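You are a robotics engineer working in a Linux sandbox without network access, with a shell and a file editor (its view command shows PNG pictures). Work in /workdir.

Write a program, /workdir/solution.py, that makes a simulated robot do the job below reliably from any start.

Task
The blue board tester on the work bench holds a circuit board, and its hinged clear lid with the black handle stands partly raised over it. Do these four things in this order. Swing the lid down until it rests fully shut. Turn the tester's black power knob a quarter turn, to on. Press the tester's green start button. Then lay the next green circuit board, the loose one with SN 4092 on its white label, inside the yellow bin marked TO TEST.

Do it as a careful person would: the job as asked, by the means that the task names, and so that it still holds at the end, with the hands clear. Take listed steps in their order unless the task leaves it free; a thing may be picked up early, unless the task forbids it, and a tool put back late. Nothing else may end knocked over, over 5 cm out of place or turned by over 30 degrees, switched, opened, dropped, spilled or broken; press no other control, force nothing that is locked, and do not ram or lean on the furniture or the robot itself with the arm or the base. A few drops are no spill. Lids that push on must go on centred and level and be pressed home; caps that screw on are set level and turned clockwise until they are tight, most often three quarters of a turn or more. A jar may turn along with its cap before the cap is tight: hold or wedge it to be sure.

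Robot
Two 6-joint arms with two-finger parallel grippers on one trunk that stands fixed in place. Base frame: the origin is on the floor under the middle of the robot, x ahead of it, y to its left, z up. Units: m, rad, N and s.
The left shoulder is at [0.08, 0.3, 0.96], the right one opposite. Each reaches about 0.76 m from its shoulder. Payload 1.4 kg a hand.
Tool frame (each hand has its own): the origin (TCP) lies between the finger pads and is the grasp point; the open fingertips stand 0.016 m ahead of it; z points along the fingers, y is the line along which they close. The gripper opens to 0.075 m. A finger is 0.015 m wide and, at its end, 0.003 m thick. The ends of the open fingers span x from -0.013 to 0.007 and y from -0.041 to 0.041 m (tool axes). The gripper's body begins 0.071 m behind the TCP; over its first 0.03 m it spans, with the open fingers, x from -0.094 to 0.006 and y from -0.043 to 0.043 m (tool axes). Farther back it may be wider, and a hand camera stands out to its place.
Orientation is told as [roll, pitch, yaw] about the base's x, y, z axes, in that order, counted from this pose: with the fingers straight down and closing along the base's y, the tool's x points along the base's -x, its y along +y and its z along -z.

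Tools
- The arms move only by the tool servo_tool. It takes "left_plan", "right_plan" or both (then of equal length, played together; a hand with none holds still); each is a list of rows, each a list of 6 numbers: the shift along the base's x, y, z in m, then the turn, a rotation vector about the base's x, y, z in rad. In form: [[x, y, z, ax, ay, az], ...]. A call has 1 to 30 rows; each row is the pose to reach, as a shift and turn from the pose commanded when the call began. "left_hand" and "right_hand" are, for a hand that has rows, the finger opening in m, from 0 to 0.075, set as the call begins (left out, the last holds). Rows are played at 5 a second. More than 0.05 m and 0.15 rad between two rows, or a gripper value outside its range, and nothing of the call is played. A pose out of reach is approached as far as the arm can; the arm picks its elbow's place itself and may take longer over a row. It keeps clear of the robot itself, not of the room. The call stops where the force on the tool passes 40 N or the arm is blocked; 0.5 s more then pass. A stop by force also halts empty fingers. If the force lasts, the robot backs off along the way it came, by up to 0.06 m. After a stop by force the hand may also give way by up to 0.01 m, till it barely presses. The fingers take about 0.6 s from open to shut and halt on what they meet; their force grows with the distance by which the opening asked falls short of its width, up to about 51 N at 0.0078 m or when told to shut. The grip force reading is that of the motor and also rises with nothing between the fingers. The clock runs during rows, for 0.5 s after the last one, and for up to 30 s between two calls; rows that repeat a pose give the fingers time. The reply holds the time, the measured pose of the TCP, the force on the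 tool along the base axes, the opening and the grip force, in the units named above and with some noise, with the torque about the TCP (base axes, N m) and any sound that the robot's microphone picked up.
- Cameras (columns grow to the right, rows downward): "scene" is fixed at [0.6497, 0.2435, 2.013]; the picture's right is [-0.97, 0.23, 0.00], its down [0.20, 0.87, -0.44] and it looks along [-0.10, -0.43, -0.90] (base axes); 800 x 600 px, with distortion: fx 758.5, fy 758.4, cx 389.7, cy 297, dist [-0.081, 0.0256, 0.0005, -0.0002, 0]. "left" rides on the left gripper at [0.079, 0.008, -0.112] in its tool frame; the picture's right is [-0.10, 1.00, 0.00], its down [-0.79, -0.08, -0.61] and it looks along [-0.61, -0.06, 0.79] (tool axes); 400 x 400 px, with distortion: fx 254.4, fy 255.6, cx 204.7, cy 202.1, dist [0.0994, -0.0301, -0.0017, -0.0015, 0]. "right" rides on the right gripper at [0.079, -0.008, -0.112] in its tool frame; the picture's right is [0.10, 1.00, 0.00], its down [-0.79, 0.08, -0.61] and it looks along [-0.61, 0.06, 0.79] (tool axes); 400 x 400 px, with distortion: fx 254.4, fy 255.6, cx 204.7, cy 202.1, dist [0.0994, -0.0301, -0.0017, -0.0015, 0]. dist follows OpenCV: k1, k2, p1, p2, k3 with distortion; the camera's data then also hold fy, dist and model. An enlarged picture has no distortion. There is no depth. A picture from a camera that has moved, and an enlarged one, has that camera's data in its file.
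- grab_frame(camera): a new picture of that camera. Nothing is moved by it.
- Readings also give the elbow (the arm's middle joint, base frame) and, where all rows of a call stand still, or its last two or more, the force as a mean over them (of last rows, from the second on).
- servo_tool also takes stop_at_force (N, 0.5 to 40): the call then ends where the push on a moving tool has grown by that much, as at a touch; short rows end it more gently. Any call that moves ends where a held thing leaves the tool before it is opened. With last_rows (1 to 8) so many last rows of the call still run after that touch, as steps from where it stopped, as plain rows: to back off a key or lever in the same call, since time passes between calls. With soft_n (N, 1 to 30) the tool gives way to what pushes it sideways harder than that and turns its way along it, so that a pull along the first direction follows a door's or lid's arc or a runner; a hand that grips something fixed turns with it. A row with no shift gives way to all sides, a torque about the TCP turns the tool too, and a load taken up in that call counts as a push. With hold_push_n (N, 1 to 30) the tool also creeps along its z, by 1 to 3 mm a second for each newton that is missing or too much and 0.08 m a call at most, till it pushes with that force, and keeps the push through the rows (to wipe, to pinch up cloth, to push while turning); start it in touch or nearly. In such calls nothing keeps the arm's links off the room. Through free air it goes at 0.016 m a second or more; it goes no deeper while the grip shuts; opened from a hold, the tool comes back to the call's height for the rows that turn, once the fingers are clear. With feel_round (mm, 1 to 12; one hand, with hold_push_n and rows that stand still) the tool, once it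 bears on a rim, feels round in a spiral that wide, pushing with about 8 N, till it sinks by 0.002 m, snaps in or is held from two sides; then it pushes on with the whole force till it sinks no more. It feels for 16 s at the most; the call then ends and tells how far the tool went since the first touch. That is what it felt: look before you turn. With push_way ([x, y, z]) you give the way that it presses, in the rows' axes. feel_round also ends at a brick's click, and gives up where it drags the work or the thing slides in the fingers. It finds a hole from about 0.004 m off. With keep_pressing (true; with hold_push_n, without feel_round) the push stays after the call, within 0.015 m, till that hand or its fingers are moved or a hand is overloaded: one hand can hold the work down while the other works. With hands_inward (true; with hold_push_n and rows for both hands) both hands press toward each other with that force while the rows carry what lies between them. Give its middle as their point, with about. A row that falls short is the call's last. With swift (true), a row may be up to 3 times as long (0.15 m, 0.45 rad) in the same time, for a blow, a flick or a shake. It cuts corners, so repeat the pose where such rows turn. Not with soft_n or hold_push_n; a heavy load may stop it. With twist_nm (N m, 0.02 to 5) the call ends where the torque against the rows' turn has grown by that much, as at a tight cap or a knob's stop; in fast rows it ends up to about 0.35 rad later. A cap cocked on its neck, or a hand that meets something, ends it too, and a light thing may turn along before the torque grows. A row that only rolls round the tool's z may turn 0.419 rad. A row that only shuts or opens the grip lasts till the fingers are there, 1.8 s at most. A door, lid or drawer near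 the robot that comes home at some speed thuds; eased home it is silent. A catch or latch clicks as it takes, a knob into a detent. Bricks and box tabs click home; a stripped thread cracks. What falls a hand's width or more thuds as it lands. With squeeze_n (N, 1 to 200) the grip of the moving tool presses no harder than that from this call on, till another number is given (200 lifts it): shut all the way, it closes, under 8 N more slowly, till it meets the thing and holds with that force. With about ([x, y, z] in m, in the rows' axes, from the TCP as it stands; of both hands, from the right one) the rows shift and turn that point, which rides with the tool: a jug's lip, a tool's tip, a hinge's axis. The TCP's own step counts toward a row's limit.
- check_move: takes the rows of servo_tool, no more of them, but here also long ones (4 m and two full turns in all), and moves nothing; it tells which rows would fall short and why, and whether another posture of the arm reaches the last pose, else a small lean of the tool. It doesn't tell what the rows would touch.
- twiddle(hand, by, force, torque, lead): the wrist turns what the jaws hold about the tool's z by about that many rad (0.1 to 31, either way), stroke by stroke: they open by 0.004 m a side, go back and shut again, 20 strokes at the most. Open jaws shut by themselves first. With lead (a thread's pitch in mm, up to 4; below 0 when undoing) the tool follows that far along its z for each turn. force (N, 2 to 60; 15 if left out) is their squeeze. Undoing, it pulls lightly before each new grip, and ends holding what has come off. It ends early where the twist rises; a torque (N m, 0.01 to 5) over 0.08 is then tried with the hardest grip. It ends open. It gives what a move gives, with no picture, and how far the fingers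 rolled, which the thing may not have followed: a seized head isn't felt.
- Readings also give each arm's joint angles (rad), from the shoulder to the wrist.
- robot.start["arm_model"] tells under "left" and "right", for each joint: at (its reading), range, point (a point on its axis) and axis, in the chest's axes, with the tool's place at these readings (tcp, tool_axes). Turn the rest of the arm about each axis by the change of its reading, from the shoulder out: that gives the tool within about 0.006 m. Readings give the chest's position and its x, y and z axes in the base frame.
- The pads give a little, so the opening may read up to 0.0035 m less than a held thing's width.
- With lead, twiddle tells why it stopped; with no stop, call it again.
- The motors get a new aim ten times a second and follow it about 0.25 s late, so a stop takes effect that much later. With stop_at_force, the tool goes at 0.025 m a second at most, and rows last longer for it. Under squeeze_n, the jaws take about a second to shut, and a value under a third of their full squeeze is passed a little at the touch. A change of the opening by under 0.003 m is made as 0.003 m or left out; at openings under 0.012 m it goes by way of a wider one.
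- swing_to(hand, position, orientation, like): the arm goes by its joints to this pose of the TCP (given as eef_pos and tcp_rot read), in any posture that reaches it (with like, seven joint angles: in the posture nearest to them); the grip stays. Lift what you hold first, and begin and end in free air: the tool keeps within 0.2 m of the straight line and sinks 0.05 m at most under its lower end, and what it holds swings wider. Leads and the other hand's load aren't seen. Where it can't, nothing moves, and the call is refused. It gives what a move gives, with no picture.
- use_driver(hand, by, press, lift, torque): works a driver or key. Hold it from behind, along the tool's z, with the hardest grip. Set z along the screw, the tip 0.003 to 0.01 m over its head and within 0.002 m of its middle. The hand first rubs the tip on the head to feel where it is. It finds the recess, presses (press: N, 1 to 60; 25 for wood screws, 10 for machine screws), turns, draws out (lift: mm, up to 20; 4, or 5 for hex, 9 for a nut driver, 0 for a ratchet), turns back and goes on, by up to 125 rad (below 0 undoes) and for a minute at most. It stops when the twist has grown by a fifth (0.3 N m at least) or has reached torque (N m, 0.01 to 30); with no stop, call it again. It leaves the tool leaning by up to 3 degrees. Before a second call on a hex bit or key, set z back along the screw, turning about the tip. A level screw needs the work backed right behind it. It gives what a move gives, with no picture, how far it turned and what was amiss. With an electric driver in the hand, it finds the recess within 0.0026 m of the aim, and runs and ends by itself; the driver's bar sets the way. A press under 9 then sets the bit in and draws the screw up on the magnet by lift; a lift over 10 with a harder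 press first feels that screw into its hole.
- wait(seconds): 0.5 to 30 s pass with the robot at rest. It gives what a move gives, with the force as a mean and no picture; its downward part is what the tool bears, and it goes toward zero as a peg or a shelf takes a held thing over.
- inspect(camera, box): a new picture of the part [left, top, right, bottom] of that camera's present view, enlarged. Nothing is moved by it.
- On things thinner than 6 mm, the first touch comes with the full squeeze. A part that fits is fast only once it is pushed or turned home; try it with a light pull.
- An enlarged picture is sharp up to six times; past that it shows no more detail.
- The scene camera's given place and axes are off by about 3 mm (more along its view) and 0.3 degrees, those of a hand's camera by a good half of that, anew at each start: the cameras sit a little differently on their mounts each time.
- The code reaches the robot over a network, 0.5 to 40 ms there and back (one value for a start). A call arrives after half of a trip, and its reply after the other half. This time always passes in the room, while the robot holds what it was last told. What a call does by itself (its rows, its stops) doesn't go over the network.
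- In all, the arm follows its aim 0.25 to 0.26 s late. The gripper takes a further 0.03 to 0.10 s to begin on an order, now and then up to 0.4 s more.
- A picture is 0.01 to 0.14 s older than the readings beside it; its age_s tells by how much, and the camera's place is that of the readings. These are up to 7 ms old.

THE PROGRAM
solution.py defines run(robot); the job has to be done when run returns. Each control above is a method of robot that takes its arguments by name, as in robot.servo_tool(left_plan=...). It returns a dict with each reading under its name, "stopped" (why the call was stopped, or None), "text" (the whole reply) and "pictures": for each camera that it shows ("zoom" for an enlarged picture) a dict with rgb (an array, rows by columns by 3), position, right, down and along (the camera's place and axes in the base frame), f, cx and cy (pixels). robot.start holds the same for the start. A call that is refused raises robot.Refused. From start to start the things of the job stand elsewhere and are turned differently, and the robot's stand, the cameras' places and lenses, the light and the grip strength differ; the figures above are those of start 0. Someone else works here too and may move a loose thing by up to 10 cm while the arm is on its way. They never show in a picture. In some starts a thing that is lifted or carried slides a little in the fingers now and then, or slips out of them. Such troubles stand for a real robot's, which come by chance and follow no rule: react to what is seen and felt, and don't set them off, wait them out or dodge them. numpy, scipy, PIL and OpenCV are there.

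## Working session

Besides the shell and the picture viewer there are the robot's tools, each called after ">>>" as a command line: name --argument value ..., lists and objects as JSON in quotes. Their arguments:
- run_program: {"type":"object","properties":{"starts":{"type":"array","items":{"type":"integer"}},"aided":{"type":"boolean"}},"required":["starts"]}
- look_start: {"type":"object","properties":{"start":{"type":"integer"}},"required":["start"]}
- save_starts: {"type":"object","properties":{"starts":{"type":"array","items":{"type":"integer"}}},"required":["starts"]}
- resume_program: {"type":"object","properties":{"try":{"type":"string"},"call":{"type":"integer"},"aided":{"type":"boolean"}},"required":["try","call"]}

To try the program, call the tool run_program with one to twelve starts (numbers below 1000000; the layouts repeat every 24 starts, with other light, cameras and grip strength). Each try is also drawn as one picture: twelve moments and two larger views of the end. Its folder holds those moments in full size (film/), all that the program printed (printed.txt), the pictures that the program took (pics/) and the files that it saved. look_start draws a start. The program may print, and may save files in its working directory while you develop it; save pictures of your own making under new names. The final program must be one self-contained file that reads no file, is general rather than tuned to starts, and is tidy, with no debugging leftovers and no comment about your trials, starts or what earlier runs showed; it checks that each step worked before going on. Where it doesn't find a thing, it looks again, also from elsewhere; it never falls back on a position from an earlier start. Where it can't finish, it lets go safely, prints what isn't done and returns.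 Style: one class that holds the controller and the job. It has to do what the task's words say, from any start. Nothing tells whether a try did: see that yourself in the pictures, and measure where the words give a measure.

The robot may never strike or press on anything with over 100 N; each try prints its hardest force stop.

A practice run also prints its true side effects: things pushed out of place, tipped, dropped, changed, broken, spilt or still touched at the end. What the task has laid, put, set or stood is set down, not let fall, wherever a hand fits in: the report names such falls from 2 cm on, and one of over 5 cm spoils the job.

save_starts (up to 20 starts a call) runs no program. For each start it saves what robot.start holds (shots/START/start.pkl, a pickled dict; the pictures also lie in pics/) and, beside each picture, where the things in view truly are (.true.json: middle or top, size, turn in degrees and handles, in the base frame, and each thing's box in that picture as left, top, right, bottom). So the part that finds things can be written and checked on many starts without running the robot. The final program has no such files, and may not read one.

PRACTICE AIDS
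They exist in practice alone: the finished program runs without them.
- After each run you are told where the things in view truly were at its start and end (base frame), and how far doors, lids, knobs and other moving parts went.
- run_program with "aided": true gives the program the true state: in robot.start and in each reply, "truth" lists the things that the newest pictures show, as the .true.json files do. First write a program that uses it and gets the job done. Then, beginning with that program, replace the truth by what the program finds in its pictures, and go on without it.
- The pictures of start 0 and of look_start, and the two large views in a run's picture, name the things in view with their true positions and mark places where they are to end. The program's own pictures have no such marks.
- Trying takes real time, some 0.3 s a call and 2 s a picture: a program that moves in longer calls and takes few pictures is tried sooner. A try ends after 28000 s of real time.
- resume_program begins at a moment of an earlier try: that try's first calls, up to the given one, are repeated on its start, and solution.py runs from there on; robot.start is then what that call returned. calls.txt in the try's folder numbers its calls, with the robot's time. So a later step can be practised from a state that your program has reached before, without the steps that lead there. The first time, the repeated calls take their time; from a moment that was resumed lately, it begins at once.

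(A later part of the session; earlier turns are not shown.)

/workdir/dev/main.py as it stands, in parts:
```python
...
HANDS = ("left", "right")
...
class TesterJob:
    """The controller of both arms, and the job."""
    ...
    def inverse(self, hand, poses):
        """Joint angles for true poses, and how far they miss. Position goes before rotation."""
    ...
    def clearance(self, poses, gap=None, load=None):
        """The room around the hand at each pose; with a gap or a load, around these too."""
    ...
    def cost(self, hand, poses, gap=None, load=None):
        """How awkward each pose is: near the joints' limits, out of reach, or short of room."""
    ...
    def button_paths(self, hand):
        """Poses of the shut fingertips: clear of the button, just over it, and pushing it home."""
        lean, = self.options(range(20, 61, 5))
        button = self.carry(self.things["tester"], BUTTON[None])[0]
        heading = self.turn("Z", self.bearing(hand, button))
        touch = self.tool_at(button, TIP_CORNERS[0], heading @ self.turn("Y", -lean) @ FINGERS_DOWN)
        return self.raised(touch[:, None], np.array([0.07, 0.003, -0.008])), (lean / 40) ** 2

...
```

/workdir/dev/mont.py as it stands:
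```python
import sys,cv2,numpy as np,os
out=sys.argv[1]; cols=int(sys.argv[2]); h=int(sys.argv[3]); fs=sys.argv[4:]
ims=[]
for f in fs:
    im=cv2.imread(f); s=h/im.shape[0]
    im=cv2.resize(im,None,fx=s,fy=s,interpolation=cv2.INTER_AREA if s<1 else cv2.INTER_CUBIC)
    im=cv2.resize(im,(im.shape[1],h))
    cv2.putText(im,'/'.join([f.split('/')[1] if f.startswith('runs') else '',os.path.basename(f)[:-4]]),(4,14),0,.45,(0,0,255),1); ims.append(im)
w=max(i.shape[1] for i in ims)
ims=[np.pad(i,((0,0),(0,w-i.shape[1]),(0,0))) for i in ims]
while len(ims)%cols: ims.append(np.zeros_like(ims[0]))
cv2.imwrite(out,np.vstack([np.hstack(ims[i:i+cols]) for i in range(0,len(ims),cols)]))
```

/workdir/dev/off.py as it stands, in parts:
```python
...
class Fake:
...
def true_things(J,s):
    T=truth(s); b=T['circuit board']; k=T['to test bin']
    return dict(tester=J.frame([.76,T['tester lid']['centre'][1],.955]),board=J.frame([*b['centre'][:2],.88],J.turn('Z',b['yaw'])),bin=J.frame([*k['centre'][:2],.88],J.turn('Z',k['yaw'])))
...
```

```bash
cd /workdir; sed -n 800,1200p dev/main.py
```

```text
            return
        hand, path = self.choose(self.lid_paths, "lid", [hand])
        self.grip(hand, 0)
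        self.transit(hand, path[0] @ self.frame([-0.01, 0, -0.07]))
        self.line(hand, path[0])
        self.clicked = False
        self.follow(hand, self.inverse(hand, path)[0], pace=0.3)
        if not self.clicked:
            self.line(hand, self.raised(path[-1], -0.01 * (attempt + 1)), pace=0.3)
        self.latched |= self.clicked
        self.line(hand, self.raised(path[-1], 0.05))
        self.line(hand, self.goal(hand) @ self.frame([0, 0, -0.08]))
        self.lid_angle = 0.0
        self.stand_by(hand)

    def knob_paths(self, hand):
        """Paths that hold the knob's fin between the pads from where it stands to past its stop."""
        first, last, tilt = self.options((40, 47, 54), (-10, 5, 20, 35), (0, 10, 20, 27, 31, 35))
        angles = np.linspace(self.knob_angle, 104, 14)
        share = np.clip(angles / 90, 0, 1)
        rotations = self.turn("ZXY", -angles, np.outer(tilt, np.sin(share * np.pi / 2)),
                              -first[:, None] - np.outer(last - first, share))
        paths = self.pinch(KNOB + [0, 0, self.knob_grip], rotations @ FINGERS_DOWN, FIN_WIDTH)
        return self.things["tester"] @ paths, (tilt / 20) ** 2 + abs(first - last) / 60

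    def power_is_on(self):
        self.read_panel()
        return self.knob_angle > 83 and (self.clicked or self.display.mean() > 0.05)

    def turn_knob(self, attempt):
        hand, _ = self.choose(self.knob_paths, "knob")
        self.grip(hand, 0.028)
        self.stand_by(hand)
        hand, path = self.choose(self.knob_paths, "knob", [hand])
        self.come_down(hand, path[0], (0.05, 0.025))
        self.grip(hand, 0, squeeze=15 + 5 * attempt)
        if abs(self.gap(hand) - FIN_WIDTH) < 0.006:
            joints = self.inverse(hand, path)[0]
            turning = self.follow(hand, joints[:9], pace=0.6)
            self.clicked = False
            for step in joints[9:]:
                turning = turning and not self.clicked and self.follow(hand, step)
        else:                                     # on the knob's skirt, or over its fin
            self.knob_grip += 0.003 * np.sign(self.gap(hand) - FIN_WIDTH)
        self.grip(hand, 0.028)
        self.lift(hand, 0.05)
        self.stand_by(hand)

    def come_down(self, hand, pose, heights):
        """Lower the hand on a pose, checking its aim on the tester at each of the heights."""
        self.transit(hand, self.raised(pose, heights[0] + 0.015))
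        for height in heights:
            self.line(hand, self.raised(pose, height), pace=0.5)
            self.settle(hand, 0.006)
            self.take_bearings(hand, "tester", 0.015)
        self.line(hand, self.raised(pose, 0.01), pace=0.5)
        self.settle(hand)
        self.line(hand, pose, pace=0.4)

    def button_paths(self, hand):
        """Poses of the shut fingertips: clear of the button, just over it, and pushing it home."""
        lean, = self.options(range(20, 61, 5))
        button = self.carry(self.things["tester"], BUTTON[None])[0]
        heading = self.turn("Z", self.bearing(hand, button))
        touch = self.tool_at(button, TIP_CORNERS[0], heading @ self.turn("Y", -lean) @ FINGERS_DOWN)
        return self.raised(touch[:, None], np.array([0.07, 0.003, -0.008])), (lean / 40) ** 2

    def test_has_started(self):
        self.read_panel()
        if self.idle_display is None:
            self.idle_display = self.display
        return self.pressed or (self.display != self.idle_display).mean() > 0.1

    def press_start(self, attempt):
        hand, _ = self.choose(self.button_paths, "button")
        self.grip(hand, 0, squeeze=20)
        self.stand_by(hand)
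        hand, (clear, start, end) = self.choose(self.button_paths, "button", [hand])
        self.come_down(hand, start, (0.06, 0.035))
        self.clicked = False
        for force in 6 + 3 * np.arange(3 + attempt):
            if not self.bear_down(hand, end, force) or self.clicked:
                break
        self.pressed = self.clicked
        self.follow(hand, self.inverse(hand, np.array([start, clear]))[0])
        self.stand_by(hand)

    # --------------------------------------------------------------- the board

    def grasps(self):
        """Tool poses on the board's connector, the widths they close on, and their penalties."""
        heading, lean, tilt = self.options((0, 90, 180, 270), range(-15, 56, 10), (-1, 0, 1))
        width = np.where(heading % 180 == 0, CONNECTOR_SIZE[1], CONNECTOR_SIZE[0])
        rotations = self.turn("ZXY", heading, tilt * np.degrees(0.004 / width), -lean)
        poses = self.pinch(CONNECTOR + [0, 0, 0.0035], rotations @ FINGERS_DOWN, width)
        return poses, width, 1.5 * abs(tilt) + ((lean - 20) / 35) ** 2

    def berths(self):
        """Poses of the board on the floor of the bin, and their penalties."""
        skew, half, x, y, pitch, roll = self.options(
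            (-24, -12, 0, 12, 24, 90), (0, 180), (-0.016, 0, 0.016), (-0.012, 0, 0.012),
            (-10, 0, 10), (-14, 0, 14))
        poses = self.frame(np.c_[x, y, 0 * x], self.turn("ZXY", 90 + skew + half, pitch, roll))
        corners = self.carry(poses, BOARD_CORNERS)
        room = (BIN_SIZE[:2] / 2 - BIN_WALL - abs(corners[..., :2])).min((1, 2))
        poses = self.raised(poses, BIN_FLOOR - corners[..., 2].min(1))
        penalty = 8 * np.maximum(0, 1 - room / 0.025) ** 2 + 2 * (pitch != 0) + 2 * (roll != 0)
        usable = (room > 0.008) & (pitch * roll == 0)
        return self.things["bin"] @ poses[usable], penalty[usable]

    def reach_cost(self, hand, boards, grasps, widths):
        """The cost of coming down on each of the board's poses with each of the grasps."""
        costs = np.zeros((len(boards), len(grasps)))
        for width in np.unique(widths):
            poses = boards[:, None] @ grasps[widths == width]
            cost = self.cost(hand, poses, width + OPENING)
            fit = cost < UNFIT
            if fit.any():
                above = self.raised(poses[fit][:, None], np.array([0.035, CARRY_HEIGHT]))
                cost[fit] = np.maximum(cost[fit], self.cost(hand, above, width + OPENING).max(1))
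            costs[:, widths == width] = cost
        return costs

    def route_costs(self, hand, boards):
        """The cost of taking the board from each pose with each grasp, and on into the bin."""
        grasps, widths, penalty = self.grasps()
        berths, berth_penalty = self.berths()
        costs = self.reach_cost(hand, boards, grasps, widths) + penalty
        fit = (costs < UNFIT).any(0)
        onward = self.reach_cost(hand, berths, grasps[fit], widths[fit]) + berth_penalty[:, None]
        costs[costs >= UNFIT] += 2 * UNFIT
        costs[:, fit] += np.minimum(onward.min(0), 1.5 * UNFIT)
        return costs

    def lookout(self, hand, pose):
        """A pose over a grasp, drawn back along the camera's axis as far as there is room."""
        back, height = self.options((0.06, 0.03, 0), (0.065, 0.085, 0.11))
        poses = self.raised(pose @ self.frame(np.outer(back, [0.5, 0, -0.85])), height)
        return poses[np.argmin(self.cost(hand, poses, self.gap(hand)) + 30 * (height - back))]

    def drag_paths(self, hand):
        """Paths on which the shut fingertips draw the board to where it is easier to take."""
        board, ways = self.things["board"], np.arange(-75, 76, 25)
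        swing, lean, way = self.options((-30, -15, 0, 15, 30), (15, 25, 35, 45), ways)
        heading = self.turn("ZY", self.bearing(hand, board[:3, 3]) + swing, -lean)
        touch = self.tool_at(self.carry(board, CHIP[None])[0], TIP_CORNERS[0],
                             heading @ FINGERS_DOWN)[:, None]
        shifts = self.frame(self.turn("Z", way[:, None]) @ [-0.02, 0, 0] * np.arange(4)[:, None])
        paths, ends = shifts @ touch, shifts[:len(ways), -1] @ board
        onward = np.min([self.route_costs(other, ends).min(1) for other in HANDS], 0)
        tight = self.cost(hand, paths[:, 1:], 0, np.linalg.inv(touch) @ board).max(1)
        return paths, tight + np.resize(onward, len(way)) / 3 + (lean / 40) ** 2

    def drag_nearer(self):
        hand, path = self.choose(self.drag_paths, "board")
        self.make_way(hand)
        self.grip(hand, 0, squeeze=20)
        self.transit(hand, self.lookout(hand, path[0]))
        if self.take_bearings(hand, "board", 0.025):
            self.line(hand, self.raised(path[0], 0.04))
            self.settle(hand)
            for pose in path[[0, -1]]:
                self.line(hand, self.raised(pose, -0.01), pace=0.3)
            self.lift(hand, CARRY_HEIGHT + 0.02)

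    def pick_up(self, costs):
        """Take the board with the grasp that costs least. Gives the hand that holds it, or None."""
        grasps, widths, _ = self.grasps()
        side, index = np.unravel_index(costs.argmin(), costs.shape)
        hand, pose, width = HANDS[side], self.things["board"] @ grasps[index], widths[index]
        self.make_way(hand)
        self.grip(hand, width + OPENING)
        self.transit(hand, self.lookout(hand, pose))
        error = self.error[hand]
        if not self.close_in(hand, pose, width):
            self.error[hand] = error
            self.grip(hand, width + OPENING)
            self.line(hand, self.raised(pose, CARRY_HEIGHT + 0.02))
            return None
        self.load[hand], self.width, self.taken_at = np.linalg.inv(grasps[index]), width, pose
        self.line(hand, self.raised(pose, CARRY_HEIGHT), pace=0.6)
        return hand

    def close_in(self, hand, pose, width):
        """Come down on the connector and grip it. False if the board isn't where it was seen."""
        if not self.take_bearings(hand, "board", 0.025):
            return False
        for height in (0.065, 0.03):
            self.line(hand, self.raised(pose, height))
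        if not self.take_bearings(hand, "board", 0.01):
            return False
        self.line(hand, self.raised(pose, 0.014), pace=0.5)
        self.settle(hand)
        self.line(hand, pose, pace=0.4)
        self.grip(hand, 0, squeeze=25)
        return abs(self.gap(hand) - width) < 0.007

    def still_holds(self, hand):
        """Whether the board is still between the fingers; if so, see how it lies in them."""
        if self.load[hand] is None:
            return False
        view = self.snap(hand)
        view["camera"] = np.linalg.inv(self.tool(hand)) @ view["camera"]
        doubt = np.array([0.03, 0.06, 0.012, 0.0025, 0.002, 0.0025])   # the play between the pads
        pose, seen, matched = self.refine(view, self.models["board"], self.load[hand],
                                          np.zeros(3), doubt)
        if seen > 0.25 and matched > 0.6:
            self.load[hand] = pose
        return True

    def bin_has_moved(self, hand):
        """Whether a camera shows a patch of yellow beside the place where the bin stood."""
        steps = np.arange(-0.2, 0.2, 0.005)
        ground = self.carry(self.things["bin"], self.options(steps, steps, [0]).T)
        ground = ground[self.on_open_bench(ground)]
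        for view in (self.snap("scene"), self.snap(hand)):
            eye = view["camera"][:3, 3]
            rise = np.linspace(0, BIN_SIZE[2], 8)[:, None, None] / (eye[2] - self.bench)
            beside = ground[~self.in_bin(ground + rise * (eye - ground), 0.015).any(0)]
            if (self.sample(view, YELLOW, self.project(view, beside)) > 1).sum() > 30:
                return True
        return False

    def rest_pose(self, hand):
        """The tool pose that lays the held board in the bin, or else where it can be taken anew."""
        grasp, width = np.linalg.inv(self.load[hand])[None], np.array([self.width])
        berths, penalty = self.berths()
        costs = self.reach_cost(hand, berths, grasp, width)[:, 0] + penalty
        if costs.min() < 1.5 * UNFIT:
            return berths[costs.argmin()] @ grasp[0]
        x, y, yaw = self.options((-0.34, -0.28), np.arange(-0.3, 0.31, 0.1), range(0, 360, 30))
        places = np.c_[x + self.things["tester"][0, 3], y, np.full(len(x), self.bench)]
        spots = self.frame(places, self.turn("Z", yaw))
        spots = spots[np.linalg.norm((places - self.things["bin"][:3, 3]), axis=1) > 0.18]
        costs = self.reach_cost(hand, spots, grasp, width)[:, 0]
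        spots, costs = spots[np.argsort(costs)[:40]], np.sort(costs)[:40]
        costs += np.min([self.route_costs(other, spots).min(1) for other in HANDS], 0)
        return spots[costs.argmin()] @ grasp[0]

    def put_down(self, hand):
        """Carry the board to its place and let go once it rests there, unless it slips first."""
        start = self.goal(hand)
        for _ in range(5):
            if not self.still_holds(hand):
                return
            pose = self.rest_pose(hand)
            self.transit(hand, self.raised(pose, CARRY_HEIGHT))
            if self.bin_has_moved(hand):
                self.transit(hand, start)
                if not self.spot("bin"):
                    raise RuntimeError("the bin has been moved out of sight")
                continue
            if not self.still_holds(hand):
                return
            self.take_bearings(hand, "bin", 0.025)
            pose = self.rest_pose(hand)
            self.transit(hand, self.raised(pose, CARRY_HEIGHT - 0.005))
            self.settle(hand, 0.004)
            self.line(hand, self.raised(pose, -0.01), pace=0.4)
            if (self.tool(hand) - pose)[2, 3] < 0.015:
                self.let_go(hand)
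                return
            self.line(hand, self.raised(pose, CARRY_HEIGHT))
        raise RuntimeError("the board can't be set down in the bin")

    def let_go(self, hand):
        self.grip(hand, self.width + 0.014)
        self.load[hand] = None
        self.lift(hand, CARRY_HEIGHT + 0.015)

    def board_is_in_bin(self):
        self.find("bin")
        self.find("board")
        return self.in_bin(self.carry(self.things["board"], BOARD_CORNERS)).all()

    def move_board(self, attempt):
        costs = np.array([self.route_costs(hand, self.things["board"][None])[0] for hand in HANDS])
        costs += attempt * self.random.random(costs.shape)     # a retry may take another grasp
        if costs.min() >= 3 * UNFIT or attempt == 4:
            self.drag_nearer()
        elif hand := self.pick_up(costs):
            self.put_down(hand)

    # ----------------------------------------------------------------- the job

    def look_around(self, _):
        for hand in HANDS:
            self.lift(hand, max(0.0, self.bench + 0.11 - self.goal(hand)[2, 3]))
        self.find("tester")
        self.survey()
        self.find("bin")

    def withdraw(self):
        """Put back what is held, let go, and draw the hands back."""
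        for hand in HANDS:
            with suppress(RuntimeError, self.robot.Refused):
                if self.load[hand] is not None:
                    self.transit(hand, self.raised(self.taken_at, CARRY_HEIGHT))
                    self.line(hand, self.raised(self.taken_at, -0.005), pace=0.4)
                    self.let_go(hand)
                elif not self.parked[hand]:
                    self.grip(hand, min(self.gap(hand) + 0.012, 0.075))
                    self.lift(hand, 0.05)
                self.park(hand)

    def achieve(self, action, is_done, tries):
        """Repeat an action until it is seen to have worked. False if it never is."""
        for attempt in range(tries + 1):
            try:
                if is_done():
                    return True
                if attempt < tries:
                    action(attempt)
            except (RuntimeError, self.robot.Refused) as trouble:
                print(f"Trouble: {trouble}.")
                self.withdraw()
        return False

    def run(self):
        steps = [("find the tester and the bin", self.look_around, lambda: "bin" in self.things, 2),
                 ("shut the lid", self.shut_lid, self.lid_is_shut, 4),
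                 ("turn the power knob on", self.turn_knob, self.power_is_on, 5),
                 ("press the start button", self.press_start, self.test_has_started, 3),
                 ("lay the board in the bin", self.move_board, self.board_is_in_bin, 8)]
        while steps and self.achieve(*steps[0][1:]):
            steps.pop(0)
        if steps:
            self.withdraw()
            print("Not done: " + "; ".join(step[0] for step in steps) + ".")


def run(robot):
    TesterJob(robot).run()
```

```bash
cd /workdir; R=runs/035_start272108; cat $R/calls.txt | cut -c1-150 | sed -n 60,110p; grep -n -i "fit_1[3-9]\|disp\|click\|stopped" $R/log.txt | cut -c1-260 | head -40
```

```text
60 153.5 s servo_tool
61 155.2 s servo_tool
62 155.2 s grab_frame
63 159.7 s servo_tool
64 161.3 s servo_tool
65 162.8 s servo_tool
66 162.8 s grab_frame
67 165.5 s servo_tool
68 167.0 s servo_tool
69 168.5 s servo_tool
70 170.3 s servo_tool
71 172.6 s servo_tool
72 178.9 s servo_tool
73 183.3 s servo_tool
74 187.6 s servo_tool
75 187.6 s grab_frame
76 187.9 s inspect
77 194.6 s servo_tool
78 195.3 s swing_to
79 195.3 s grab_frame
80 195.6 s inspect
81 195.8 s grab_frame
82 196.1 s inspect
83 199.6 s servo_tool
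84 205.8 s servo_tool
85 205.8 s grab_frame
86 208.3 s servo_tool
87 210.0 s servo_tool
88 210.1 s grab_frame
89 212.6 s servo_tool
90 214.2 s servo_tool
91 215.7 s servo_tool
92 217.8 s servo_tool
93 220.7 s servo_tool
94 223.5 s servo_tool
95 223.5 s grab_frame
96 228.5 s servo_tool
97 228.5 s grab_frame
98 228.5 s grab_frame
99 228.6 s grab_frame
100 228.8 s grab_frame
101 230.7 s servo_tool
102 233.8 s servo_tool
103 235.7 s servo_tool
104 238.0 s servo_tool
105 241.8 s servo_tool
106 242.5 s swing_to
107 242.5 s grab_frame
108 242.8 s inspect
109 243.0 s grab_frame
110 243.3 s inspect
18:  53.7 r shut_lid/achieve n 28 p [ 719.5 -100.0 1049.3] err [ 4.2  1.1 15.8] r2.8 F [6 2 2] gap 0.0 click   
28:  70.5   DISPLAY 0.00 
46:  99.6 r turn_knob/achieve n 6 p [ 625.4 -194.0  991.6] err [-6.0 -2.1  4.1] r1.7 F [4 0 4] gap 14.7 click   
54: 119.4   DISPLAY 0.29 
56: 119.4   DISPLAY 0.29 
81: 172.6 l bear_down/press_start n 10 p [624.5  -9.3 980.9] err [ 0.1  0.5 -0.3] r0.2 F [-6  4  0] gap 0.0 click stopped in row 10 (left hand): the force on the tool passed its limit at 40 N (the readings are from after the stop); the commanded pose is now th
88: 187.6   DISPLAY 0.22 changed 0.28
```

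```bash
cd /workdir; cat dev/build.sh; ls dev; wc -l dev/hook.py 2>/dev/null; cat dev/hook.py
```

```text
cd /workdir; cat dev/main.py dev/hook.py > solution.py; python3 -c "import ast;ast.parse(open('solution.py').read())"
b2.py
b3.py
b4.py
b5.py
b6.py
ba_poses.pkl
bare.py
base.py
base2.py
build.sh
e30.py
ed.py
hook.py
inj.sh
inject.py
kin.py
lib.py
lids.pkl
lids2.pkl
m.png
m2.png
main.py
main_010.py
main_016.py
main_019.py
main_020.py
main_025.py
main_027.py
main_030.py
mont.py
off.py
ov.py
ov0.png
ov1.png
ov2.png
ov2.py
ov3.png
p1.py
p2.py
p3.py
p4.py
p5.py
p6.py
resume_tail.py
summ.py
t1.py
t2.py
t3.py
t4.py
t5.py
t6.py
t7.py
t8.py
t9.py
v1.py
v10.py
v11.py
v12.py
v13.py
v14.py
v15.py
v16.py
v17.py
v18.py
v2.py
v3.py
v4.py
v5.py
v6.py
v7.py
v8.py
v9.py
vis.py
55 dev/hook.py


# ===== development hook =====
import pickle, time
np.set_printoptions(precision=1, suppress=True, linewidth=200, floatmode='fixed')
class Dev(TesterJob):
    def __init__(s, robot):
        s.f = open('log.txt', 'w'); s.k = 0; s.T = {}; s.t0 = time.time()
        super().__init__(robot)
    def log(s, *a): print('%6.1f' % s.now['time'], *a, file=s.f, flush=True)
    def state(s):
        for t in s.now.get('truth') or []:
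            if t['name'] == 'circuit board' and t['centre'][0] > .64 and t['centre'][2] > .9: continue
            s.T[t['name']] = t
        g = lambda n, k='now': s.T.get(n, {}).get(k)
        return (g('tester lid'), g('tester power switch'), g('green start button'), g('circuit board', 'centre'), g('circuit board', 'yaw'), g('circuit board', 'tilt')) if s.T else ''
    def play(s, hand, commands, **kw):
        r = super().play(hand, commands, **kw); import sys
        fr = sys._getframe(1); who = []
        while fr and len(who) < 3:
            if fr.f_code.co_name not in ('follow',): who.append(fr.f_code.co_name)
            fr = fr.f_back
        t = s.tool(hand); g = s.goal(hand)
        s.log(hand[0], '/'.join(who[:2]), 'n', len(commands), 'p', t[:3, 3] * 1e3, 'err', (t - g)[:3, 3] * 1e3, 'r%.1f' % np.degrees(Rotation.from_matrix(t[:3, :3] @ g[:3, :3].T).magnitude()),
              'F', np.array(s.now[hand + '_contact_force']).round().astype(int), 'gap %.1f' % (s.gap(hand) * 1e3), s.now.get('heard') or '', s.now['stopped'] or '', [k for k in s.now if 'out of reach' in k] or '', s.state())
        return r
    def view(s, picture, hand=None):
        v = super().view(picture, hand); v['rgb'] = picture['rgb']; return v
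    def show(s, view, model, pose, tag):
        k = 2 if view['hand'] else 1
        im = view['rgb'][..., ::-1].copy(); im[view['mask'] > 0, 0] = 120; im = cv2.resize(im, None, fx=k, fy=k, interpolation=cv2.INTER_CUBIC)
        for u in s.outline(view, model, pose)[1]:
            if np.isfinite(u).all(): cv2.circle(im, tuple((((u + .5) * k - .5) * 16).astype(int).tolist()), 24, (0, 0, 255), -1, cv2.LINE_AA, 4)
        s.k += 1; cv2.imwrite('fit_%02d_%s.jpg' % (s.k, tag), im)
    def refine(s, view, model, guess, pivot, doubt):
        p, seen, m = super().refine(view, model, guess, pivot, doubt); name = [k for k, v in s.models.items() if v is model][0]
        s.show(view, model, p, name); D = p @ np.linalg.inv(guess)
        pickle.dump(dict(view={k: v for k, v in view.items() if k != 'channels'}, name=name, guess=guess, pivot=pivot, doubt=doubt, pose=p, things=s.things), open('fit_%02d.pkl' % s.k, 'wb'))
        s.log('  FIT', s.k, name, view['hand'], 'seen %.2f m %.2f' % (seen, m), 'd', (s.carry(D, pivot[None])[0] - pivot) * 1e3, np.degrees(Rotation.from_matrix(D[:3, :3]).as_rotvec()), 'at', p[:3, 3] * 1e3, '%.1f' % s.yaw(p))
        return p, seen, m
    def best_angle(s, views, name, angles, poses, spans):
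        a = super().best_angle(views, name, angles, poses, spans)
        sc = sum(s.contrast(v, s.models[name], poses, sp) for v in views for sp in spans); s.show(views[0], s.models[name], poses.reshape(-1,4,4)[sc.argmax()], name)
        s.log('  ANGLE', s.k, name, a, 'score %.2f' % sc.max()); return a
    def take_bearings(s, hand, name, leeway):
        r = super().take_bearings(hand, name, leeway); e = s.error[hand]
        s.log('  ERROR', r, e[:3, 3] * 1e3, np.degrees(Rotation.from_matrix(e[:3, :3]).as_rotvec())); return r
    def read_panel(s):
        super().read_panel(); s.log('  DISPLAY %.2f' % s.display.mean(), '' if s.idle_display is None else 'changed %.2f' % (s.display != s.idle_display).mean())
    def settle(s, hand, tolerance=0.003):
        super().settle(hand, tolerance); s.log('  SLACK', (s.slack[hand] * 1e3).round().astype(int).tolist())
    def bin_has_moved(s, hand):
        r = super().bin_has_moved(hand); s.log('  BINMOVED', r); return r
def run(robot):
    d = Dev(robot); d.run(); print('sim %.0f s real %.0f s' % (d.now['time'], time.time() - d.t0))
```

```bash
cd /workdir; R=runs/035_start272108; sed -n 54,92p $R/log.txt | cut -c1-520; python3 dev/mont.py /tmp/m.png 3 420 $R/fit_14_pointer.jpg $R/fit_15_tester.jpg $R/fit_16_tester.jpg $R/fit_17_tester.jpg $R/fit_18_tester.jpg $R/fit_19_pointer.jpg
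```

```text
 119.4   DISPLAY 0.29 
 119.4   ANGLE 14 pointer 92.0 score 2.98
 119.4   DISPLAY 0.29 
 126.7 l grip/press_start n 6 p [ 211.9  484.2 1018.7] err [-2.5  0.4 -0.5] r0.9 F [-1  0  0] gap 0.0    
 131.9 r transit/park n 23 p [ 211.0 -483.0 1019.1] err [-3.4  0.9 -0.1] r0.5 F [ 0  1 -1] gap 27.8    
 139.1 l transit/stand_by n 30 p [ 518.1   28.9 1071.6] err [ 0.9 -3.6  2.3] r1.0 F [-1  0  0] gap 0.0    
 139.1   FIT 15 tester left seen 0.99 m 0.79 d [16.5  6.2 -8.4] [ 3.0  0.0 -0.7] at [765.1 -94.5 944.0] -0.7
 139.1   ERROR True [-16.4  -6.0   8.7] [-3.0 -0.0  0.7]
 143.9 l transit/come_down n 20 p [ 611.3   -5.9 1074.6] err [-14.6   2.8  12.4] r0.6 F [-5  2 -2] gap 0.0    
 148.4 l transit/come_down n 20 p [ 626.5   -6.8 1059.9] err [ 0.6  1.9 -2.3] r0.5 F [-1  1  1] gap 0.0    
 151.6 l line/come_down n 13 p [ 624.3  -10.5 1039.0] err [-1.9 -1.6 -8.4] r0.8 F [-1  0 -2] gap 0.0    
 153.5 l settle/settle n 7 p [ 627.3   -7.4 1039.2] err [ 1.1  1.5 -8.2] r0.7 F [ 3 -3  1] gap 0.0    
 155.2 l settle/settle n 6 p [ 625.5   -9.8 1038.5] err [-0.7 -0.9 -8.9] r1.3 F [ 3 -1  0] gap 0.0    
 155.2   SLACK [[-2, -13, 0, 0, -8, -6], [3, 0, 0, 0, 5, 4]]
 155.2   FIT 16 tester left seen 0.88 m 0.74 d [ 3.5 -2.1  3.5] [-0.2 -0.2 -0.2] at [ 753.7 -106.7  963.7] -0.2
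 155.2   ERROR True [-20.0  -3.8   5.2] [-2.7  0.2  0.9]
 159.7 l line/come_down n 19 p [ 623.7   -7.7 1037.3] err [-2.4  1.1 14.9] r1.1 F [0 0 1] gap 0.0    
 161.3 l settle/settle n 5 p [ 625.5   -8.5 1035.4] err [-0.6  0.3 13.0] r1.2 F [-1  0  1] gap 0.0    
 162.8 l settle/settle n 5 p [ 627.1   -9.4 1018.9] err [ 1.0 -0.6 -3.5] r0.1 F [1 0 1] gap 0.0    
 162.8   SLACK [[-2, 0, -2, 0, -6, -6], [3, 12, 0, 0, 5, 4]]
 162.8   FIT 17 tester left seen 0.90 m 0.75 d [-1.1  2.4 -1.7] [0.1 0.1 0.3] at [ 749.4 -100.9  957.3] 0.2
 162.8   ERROR True [-18.9  -6.3   6.9] [-2.8  0.1  0.6]
 165.5 l line/come_down n 10 p [626.4  -8.8 988.0] err [ 0.2  0.1 -9.4] r1.0 F [ 3 -2 -1] gap 0.0    
 167.0 l settle/settle n 5 p [625.8  -9.2 993.6] err [-0.4 -0.3 -3.8] r0.4 F [ 4 -3  0] gap 0.0    
 168.5 l settle/settle n 5 p [626.6  -8.7 996.4] err [ 0.4  0.2 -1.0] r0.2 F [-1  0 -2] gap 0.0    
 168.5   SLACK [[-2, -23, 0, -1, -3, -6], [3, 12, 0, 0, 3, 4]]
 170.3 l line/come_down n 6 p [625.8  -9.3 994.6] err [-0.4 -0.4  7.2] r0.6 F [ 7 -4  1] gap 0.0    
 172.6 l bear_down/press_start n 10 p [624.5  -9.3 980.9] err [ 0.1  0.5 -0.3] r0.2 F [-6  4  0] gap 0.0 click stopped in row 10 (left hand): the force on the tool passed its limit at 40 N (the readings are from after the stop); the commanded pose is now the measured one  
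 178.9 l press_start/achieve n 29 p [ 624.8   -6.9 1038.1] err [ -1.2   1.9 -16.1] r2.4 F [ 2 -2  1] gap 0.0    
 183.3 l transit/stand_by n 19 p [ 610.6   -4.3 1067.0] err [ 93.4 -36.7  -2.3] r1.3 F [ 6 -2  2] gap 0.0    
 187.6 l transit/stand_by n 19 p [ 514.3   34.2 1072.3] err [-2.9  1.8  3.0] r0.9 F [ 4 -3  4] gap 0.0    
 187.6   FIT 18 tester left seen 1.00 m 0.77 d [-2.9 -0.2 -1.1] [ 0.1  0.2 -0.2] at [ 746.4 -104.7  957.0] -0.3
 187.6   ERROR True [-16.0  -6.1   8.0] [-2.9 -0.1  0.8]
 187.6   ANGLE 19 pointer 92.0 score 2.98
 187.6   DISPLAY 0.22 changed 0.28
 194.6 l transit/park n 29 p [ 211.7  485.6 1018.8] err [-2.7  1.9 -0.4] r0.5 F [3 2 1] gap 0.0    
 195.3   FIT 20 bin None seen 1.00 m 0.98 d [-0.2  0.6 -0.0] [0.1 0.1 0.1] at [ 455.2 -393.3  884.3] -146.5
 195.3   FIT 21 board None seen 0.78 m 0.99 d [0.9 1.4 2.5] [-0.0  0.0 -1.2] at [418.1 -20.9 886.8] -3.3
 199.6 r grip/pick_up n 6 p [ 211.0 -482.4 1019.9] err [-3.4  1.5  0.7] r0.5 F [1 0 1] gap 39.8    
```

View /tmp/m.png

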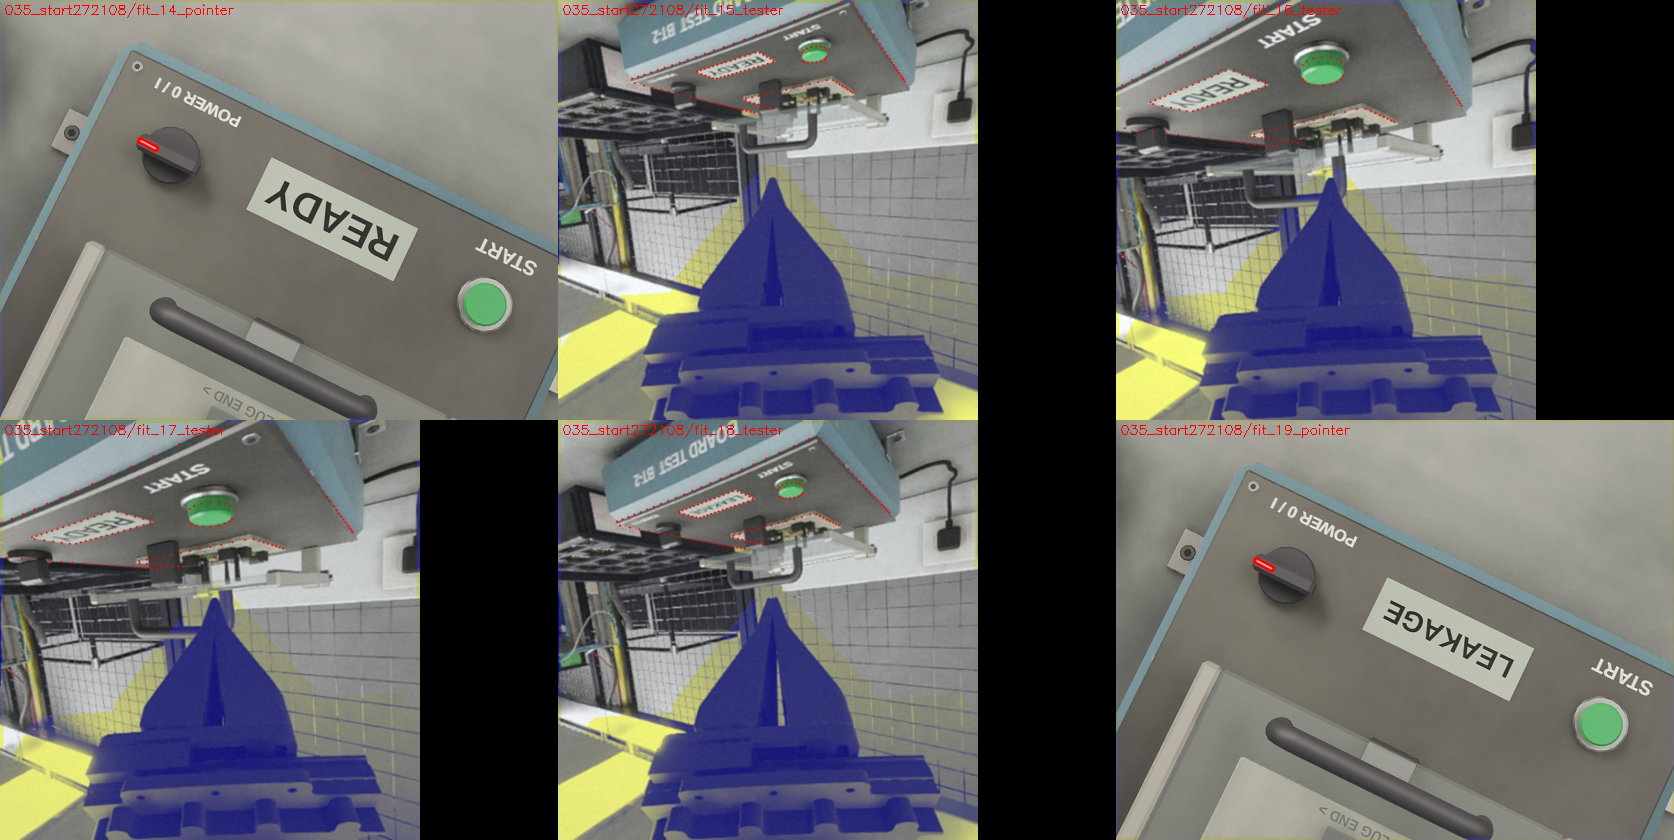

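```bash
cd /workdir; python3 dev/summ.py runs/035_start* | cut -c1-260; fs=""; for R in runs/035_start*; do f=$(ls $R/fit_*_pointer.jpg | tail -1); fs="$fs $f"; done; python3 dev/mont.py /tmp/m.png 6 250 $fs; cat dev/p1.py
```

```text
035_start272108 L36 L36 <c> L0 H-0 P2 <c> P92 P92 <c stopped in row 10> P92 D.28 22:.78/.91 23:.78/.91 24:.67/.99 25:.67/.99 26:.60/.90 27:.60/.97 | tes0.99 bis0.98 teh0.74 bos0.93 bih0.97 
035_start283211 L35 L34 <c> L-0 H-0 P0 <c> P90 P90 <c> P90 D.30 21:.78/.85 22:.78/.85 23:.78/.95 24:.78/.94 25:.66/.52 26:.65/.88 | tes0.98 bis1.00 teh0.78 bos0.96 bih0.95 
035_start284227 L34 L34 <c> L-0 H-0 P2 <c> P90 P90 REJECT <c> P90 D.29 21:.85/.83 22:.85/.81 23:.85/.88 24:.85/.88 25:.64/.88 26:.65/.90 | tes0.97 bis0.93 teh0.62 bos0.96 bih1.00 
035_start285239 L35 L32 <c> L-0 H-1 P0 <c> P90 P90 <c> P90 D.28 21:.85/.80 22:.85/.78 23:.85/.85 24:.85/.84 25:.65/.91 26:.65/.85 | tes0.97 bis0.98 teh0.77 bos0.76 bih1.00 
035_start286250 L35 L35 <c> L-0 H-0 P0 <c> P90 P90 <c> P90 D.29 21:.78/.86 22:.85/.86 23:.85/.94 24:.78/.95 25:.65/.82 26:.65/.90 | tes0.95 bis0.96 teh0.85 bos0.83 bih1.00 
035_start287241 L35 L35 <c> L0 H-0 P0 <c> P90 P90 <c> P90 D.30 21:.76/.94 22:.76/.92 23:.75/.91 24:.75/.91 25:.59/.93 26:.59/.90 | tes0.95 bis1.00 teh0.73 bos0.95 bih1.00 
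035_start288253 L34 L34 <c> L-0 H-1 P0 <c> P92 P92 <c> P92 D.31 21:.85/.91 22:.85/.91 23:.68/.94 24:.68/.94 25:.59/.97 26:.59/.93 | tes0.95 bis1.00 teh0.74 bos0.96 bih0.96 
035_start289265 L34 L34 <c> L-0 H-0 P0 <c> P90 P90 <c> P90 D.28 21:.85/.88 22:.85/.88 23:.84/.93 24:.83/.92 25:.66/.65 26:.64/.79 | tes0.96 bis1.00 teh0.78 bos0.89 bih1.00 
035_start290280 L35 L34 <c> L-0 H-0 P0 <c> P90 P90 <c> P90 D.31 21:.85/.75 22:.85/.76 23:.85/.86 24:.85/.85 25:.64/.84 26:.64/.90 | tes0.97 bis1.00 teh0.70 bos0.94 bih0.94 
035_start291295 L35 L35 <c> L0 H-0 P0 <c> P92 P92 <c> P92 D.30 21:.85/.90 22:.78/.91 23:.68/.96 24:.68/.96 25:.58/.88 26:.58/.88 | tes0.97 bis0.98 teh0.81 bos0.98 bih1.00 
035_start292304 L34 L34 <c> L-0 H-1 P2 <c> P90 P90 REJECT <c> P90 D.29 21:.45/.91 22:.41/.91 23:.61/.92 24:.61/.92 <stopped in row 11> 27:.58/.90 28:.58/.90 29:.47/.00 30:.27/.93 REJECT 33:.65/.91 34:.65/.91 35:.53/.91 36:.53/.91 37:.64/.93 38:.64/.84 | tes0.9
035_start293324 L35 L35 <c> L-0 H-1 P2 <c> P88 P88 <c> P88 D.30 22:.78/.90 23:.78/.90 24:.67/.97 25:.67/.97 26:.59/.92 27:.59/.95 | tes0.94 bis1.00 teh0.74 bos0.93 bih0.94 
from off import *
for s in (3,0,2,11,1,5,7,4):
    J=TesterJob(Fake(s)); J.things=true_things(J,s); J.lid_angle=35; t0=time.time(); out=f'{s:2d} {J.things["tester"][1,3]:.2f}'
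    for hand in HANDS: J.error[hand][2,3]=-.006
    for nm,f in(('lid',J.lid_paths),('knob',J.knob_paths),('btn',J.button_paths)):
        best=[]
        for h in HANDS:
            p,pen=f(h); c=J.cost(h,p).max(1)+pen; best.append((c.min(),h,c.argmin(),p[c.argmin()]))
        c,h,i,p=min(best,key=lambda b:b[0]); 
        o=dict(lid=J.options((95, 100, 105, 110), (70, 80, 90), (-35, 0, 35),(24,18,12)),knob=J.options((40, 47, 54), (-10, 5, 20, 35), (0, 10, 20, 27, 31, 35)),btn=J.options(range(20, 61, 5)))[nm][:,i]
        q=J.inverse(h,p)[0]
        out+=f' | {nm} {h[0]} {c:.1f} {o.astype(int)} elbow {q[:,2].min():.2f}'; J.lid_angle=0
    print(out,'%.1fs'%(time.time()-t0))
```

View /tmp/m.png

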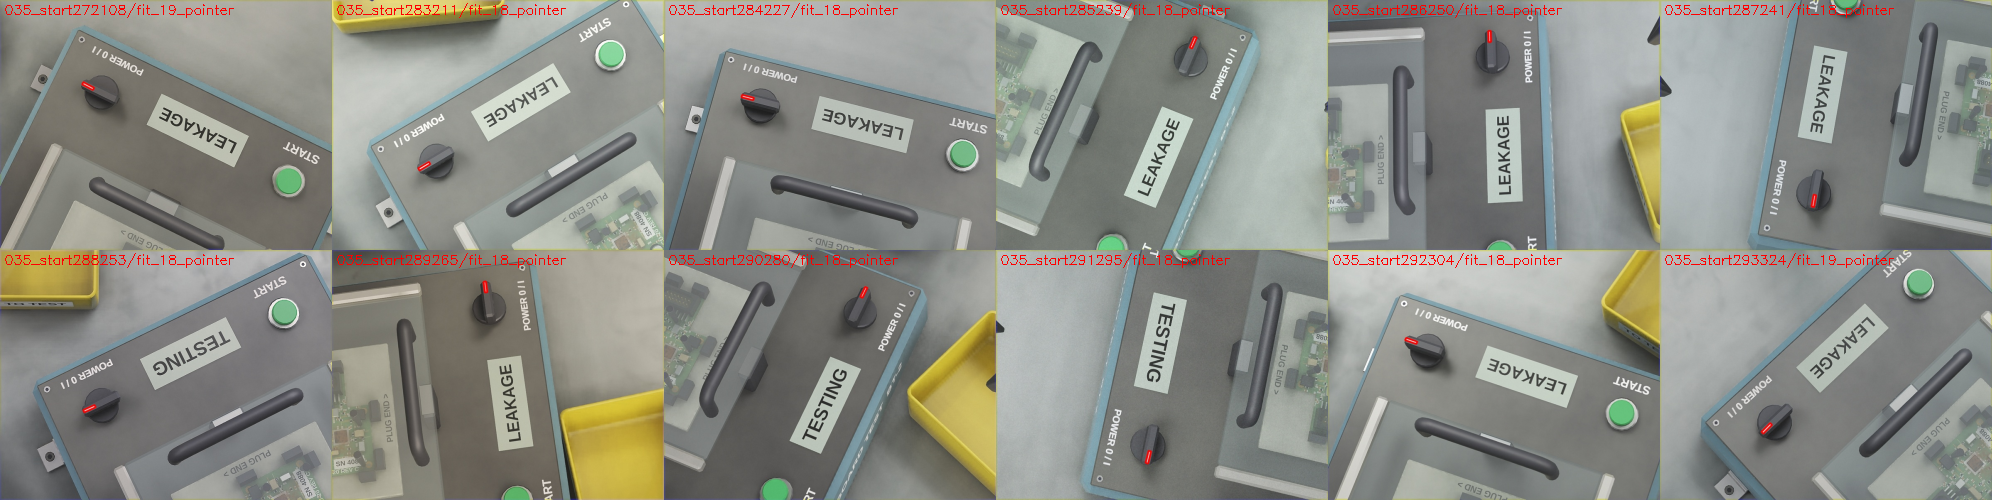

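```bash
cd /workdir/dev; python3 p1.py; cat > p7.py <<'E'
from off import *
for s in (3,0,2,11,20,1,5):
    J=TesterJob(Fake(s)); J.things=true_things(J,s); J.lid_angle=0
    print(s,J.things['tester'][:3,3].round(3))
    for h in HANDS:
        p,pen=J.button_paths(h); c=J.cost(h,p)
        for i in range(len(p)):
            q,miss=J.inverse(h,p[i])
            if c[i].max()<30: print('  ',h,20+5*i,c[i].round(1),'pen %.1f'%pen[i],'elbow',q[:,2].round(2),'wrist',q[:,3].round(2),'room',(J.clearance(p[i])*1e3).round())
E
python3 p7.py
```

```text
 3 -0.25 | lid r 0.9 [100  70   0  24] elbow 0.63 | knob r 3.8 [47 20 35] elbow 0.83 | btn r 2.1 [50] elbow 0.63 0.4s
 0 -0.20 | lid r 1.1 [105  70   0  24] elbow 0.71 | knob r 3.9 [54  5 31] elbow 0.61 | btn r 2.0 [55] elbow 0.82 0.4s
 2 -0.15 | lid r 1.2 [105  70   0  24] elbow 0.55 | knob r 4.2 [54  5 31] elbow 0.56 | btn r 2.9 [55] elbow 0.57 0.3s
11 -0.10 | lid r 2.2 [110  70   0  24] elbow 0.39 | knob r 5.5 [54  5 35] elbow 0.63 | btn r 3.2 [60] elbow 0.66 0.3s
 1 0.15 | lid l 1.4 [105  70   0  24] elbow 0.55 | knob l 5.8 [54 35 35] elbow 0.35 | btn l 1.7 [50] elbow 0.81 0.3s
 5 0.15 | lid l 1.4 [105  70   0  24] elbow 0.54 | knob l 6.0 [54 35 35] elbow 0.35 | btn l 1.7 [50] elbow 0.81 0.3s
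 7 -0.20 | lid r 1.1 [105  70   0  24] elbow 0.70 | knob r 3.9 [54  5 31] elbow 0.61 | btn r 2.0 [55] elbow 0.81 0.4s
 4 0.15 | lid l 1.4 [105  70   0  24] elbow 0.55 | knob l 5.8 [54 35 35] elbow 0.35 | btn l 1.7 [50] elbow 0.81 0.3s
3 [ 0.8 -0.2  1.0]
   right 35 [22.0  9.8  8.0] pen 0.8 elbow [0.3 0.3 0.3] wrist [1.0 1.1 1.1] room [105.0  52.0  44.0]
   right 40 [13.9  1.6  0.8] pen 1.0 elbow [0.3 0.4 0.6] wrist [1.0 1.0 0.9] room [109.0  60.0  50.0]
   right 45 [5.7 0.0 0.0] pen 1.3 elbow [0.3 0.9 0.9] wrist [1.0 0.7 0.7] room [112.0  50.0  39.0]
   right 50 [0.4 0.0 0.0] pen 1.6 elbow [0.7 1.1 1.1] wrist [0.8 0.5 0.4] room [102.0  37.0  27.0]
   right 55 [0.0 0.0 0.8] pen 1.9 elbow [1.0 1.3 1.3] wrist [0.6 0.3 0.2] room [88.0 24.0 15.0]
   right 60 [0.0 1.3 3.5] pen 2.2 elbow [1.2 1.4 1.5] wrist [0.4 0.1 0.1] room [75.0 12.0  4.0]
0 [ 0.8 -0.2  1.0]
   left 55 [26.9 16.2 14.7] pen 1.9 elbow [0.3 0.3 0.3] wrist [0.5 0.5 0.5] room [110.0  61.0  50.0]
   left 60 [18.7  8.0  6.5] pen 2.2 elbow [0.3 0.3 0.3] wrist [0.5 0.5 0.5] room [101.0  56.0  45.0]
   right 35 [26.0 14.1 12.3] pen 0.8 elbow [0.3 0.3 0.3] wrist [1.0 1.0 1.0] room [103.0  50.0  43.0]
   right 40 [17.9  5.9  4.1] pen 1.0 elbow [0.3 0.3 0.3] wrist [1.0 1.0 1.0] room [106.0  57.0  49.0]
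   right 45 [9.7 0.4 0.2] pen 1.3 elbow [0.3 0.7 0.8] wrist [1.0 0.8 0.7] room [109.0  62.0  53.0]
   right 50 [1.6 0.0 0.0] pen 1.6 elbow [0.4 1.0 1.0] wrist [0.9 0.5 0.5] room [109.0  50.0  42.0]
   right 55 [0.0 0.0 0.0] pen 1.9 elbow [0.9 1.2 1.2] wrist [0.6 0.3 0.3] room [95.0 39.0 32.0]
   right 60 [0.0 0.0 0.0] pen 2.2 elbow [1.1 1.4 1.4] wrist [0.4 0.1 0.1] room [83.0 30.0 25.0]
2 [ 0.8 -0.1  1.0]
   left 50 [24.7 13.8 12.2] pen 1.6 elbow [0.3 0.3 0.3] wrist [0.6 0.7 0.7] room [111.0  67.0  56.0]
   left 55 [16.6  5.6  4.1] pen 1.9 elbow [0.3 0.3 0.3] wrist [0.6 0.7 0.7] room [111.0  61.0  50.0]
   left 60 [8.4 0.4 0.2] pen 2.2 elbow [0.3 0.7 0.7] wrist [0.6 0.4 0.4] room [102.0  56.0  45.0]
   right 40 [23.1 11.4  9.7] pen 1.0 elbow [0.3 0.3 0.3] wrist [0.9 0.9 0.9] room [103.0  54.0  48.0]
   right 45 [15.0  3.3  1.6] pen 1.3 elbow [0.3 0.3 0.4] wrist [0.9 0.9 0.9] room [106.0  48.0  37.0]
   right 50 [6.8 0.1 0.0] pen 1.6 elbow [0.3 0.8 0.9] wrist [0.9 0.6 0.6] room [101.0  36.0  25.0]
   right 55 [0.6 0.0 1.0] pen 1.9 elbow [0.6 1.1 1.1] wrist [0.7 0.4 0.3] room [88.0 23.0 14.0]
   right 60 [ 0.0  1.4 13.8] pen 2.2 elbow [0.9 1.2 1.3] wrist [0.5 0.2 0.1] room [75.0 12.0  3.0]
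11 [ 0.8 -0.1  1.0]
   left 45 [24.4 13.2 11.6] pen 1.3 elbow [0.3 0.3 0.3] wrist [0.8 0.8 0.8] room [110.0  65.0  56.0]
   left 50 [16.3  5.0  3.4] pen 1.6 elbow [0.3 0.3 0.3] wrist [0.8 0.8 0.8] room [113.0  67.0  56.0]
   left 55 [8.1 0.3 0.2] pen 1.9 elbow [0.3 0.7 0.8] wrist [0.8 0.5 0.5] room [113.0  62.0  51.0]
   left 60 [0.9 0.0 0.0] pen 2.2 elbow [0.6 1.0 1.0] wrist [0.6 0.3 0.2] room [104.0  56.0  45.0]
   right 40 [29.7 18.3 16.7] pen 1.0 elbow [0.3 0.3 0.3] wrist [0.8 0.8 0.8] room [101.0  52.0  46.0]
   right 45 [21.5 10.1  8.5] pen 1.3 elbow [0.3 0.3 0.3] wrist [0.8 0.8 0.8] room [103.0  52.0  42.0]
   right 50 [13.4  2.0  1.0] pen 1.6 elbow [0.3 0.4 0.5] wrist [0.8 0.8 0.7] room [104.0  41.0  32.0]
   right 55 [5.2 0.1 0.1] pen 1.9 elbow [0.3 0.8 0.9] wrist [0.8 0.5 0.4] room [91.0 30.0 22.0]
   right 60 [0.3 0.2 1.0] pen 2.2 elbow [0.7 1.1 1.1] wrist [0.6 0.2 0.2] room [78.0 20.0 14.0]
20 [ 0.8 -0.1  1.0]
   left 45 [24.4 13.2 11.5] pen 1.3 elbow [0.3 0.3 0.3] wrist [0.8 0.8 0.8] room [110.0  65.0  56.0]
   left 50 [16.3  5.0  3.4] pen 1.6 elbow [0.3 0.3 0.3] wrist [0.8 0.8 0.8] room [113.0  67.0  56.0]
   left 55 [8.1 0.3 0.2] pen 1.9 elbow [0.3 0.7 0.8] wrist [0.8 0.5 0.5] room [113.0  62.0  51.0]
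   left 60 [0.9 0.0 0.0] pen 2.2 elbow [0.6 1.0 1.0] wrist [0.6 0.3 0.2] room [104.0  56.0  45.0]
   right 40 [29.7 18.3 16.6] pen 1.0 elbow [0.3 0.3 0.3] wrist [0.8 0.8 0.8] room [101.0  52.0  46.0]
   right 45 [21.5 10.1  8.5] pen 1.3 elbow [0.3 0.3 0.3] wrist [0.8 0.8 0.8] room [103.0  58.0  53.0]
   right 50 [13.3  1.9  1.0] pen 1.6 elbow [0.3 0.4 0.5] wrist [0.8 0.8 0.7] room [105.0  65.0  56.0]
   right 55 [5.1 0.1 0.0] pen 1.9 elbow [0.3 0.8 0.9] wrist [0.8 0.5 0.4] room [107.0  61.0  50.0]
   right 60 [0.3 0.0 0.0] pen 2.2 elbow [0.7 1.1 1.1] wrist [0.6 0.2 0.2] room [103.0  55.0  44.0]
1 [0.8 0.1 1.0]
   left 30 [26.1 13.6 11.7] pen 0.6 elbow [0.3 0.3 0.3] wrist [1.1 1.1 1.1] room [107.0  50.0  39.0]
   left 35 [17.9  5.4  3.6] pen 0.8 elbow [0.3 0.3 0.3] wrist [1.1 1.1 1.1] room [112.0  57.0  47.0]
   left 40 [9.8 0.3 0.1] pen 1.0 elbow [0.3 0.7 0.8] wrist [1.1 0.9 0.8] room [115.0  64.0  55.0]
   left 45 [1.7 0.0 0.0] pen 1.3 elbow [0.4 1.0 1.1] wrist [1.1 0.7 0.6] room [119.0  72.0  61.0]
   left 50 [0.0 0.0 0.0] pen 1.6 elbow [0.9 1.2 1.2] wrist [0.8 0.5 0.4] room [123.0  68.0  57.0]
   left 55 [0.0 0.0 0.0] pen 1.9 elbow [1.1 1.4 1.4] wrist [0.5 0.3 0.2] room [124.0  63.0  53.0]
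   left 60 [0.0 0.0 0.0] pen 2.2 elbow [1.3 1.5 1.6] wrist [0.3 0.1 0.0] room [116.0  59.0  49.0]
5 [0.8 0.1 1.0]
   left 30 [26.1 13.7 11.8] pen 0.6 elbow [0.3 0.3 0.3] wrist [1.1 1.1 1.1] room [107.0  50.0  39.0]
   left 35 [18.0  5.5  3.7] pen 0.8 elbow [0.3 0.3 0.3] wrist [1.1 1.1 1.1] room [112.0  57.0  47.0]
   left 40 [9.9 0.3 0.2] pen 1.0 elbow [0.3 0.7 0.8] wrist [1.1 0.9 0.8] room [115.0  64.0  55.0]
   left 45 [1.7 0.0 0.0] pen 1.3 elbow [0.4 1.0 1.1] wrist [1.1 0.7 0.6] room [119.0  72.0  61.0]
   left 50 [0.0 0.0 0.0] pen 1.6 elbow [0.9 1.2 1.2] wrist [0.8 0.5 0.4] room [123.0  68.0  57.0]
   left 55 [0.0 0.0 0.0] pen 1.9 elbow [1.1 1.4 1.4] wrist [0.5 0.3 0.2] room [124.0  63.0  53.0]
   left 60 [0.0 0.0 0.0] pen 2.2 elbow [1.3 1.5 1.6] wrist [0.3 0.1 0.0] room [116.0  59.0  49.0]
```

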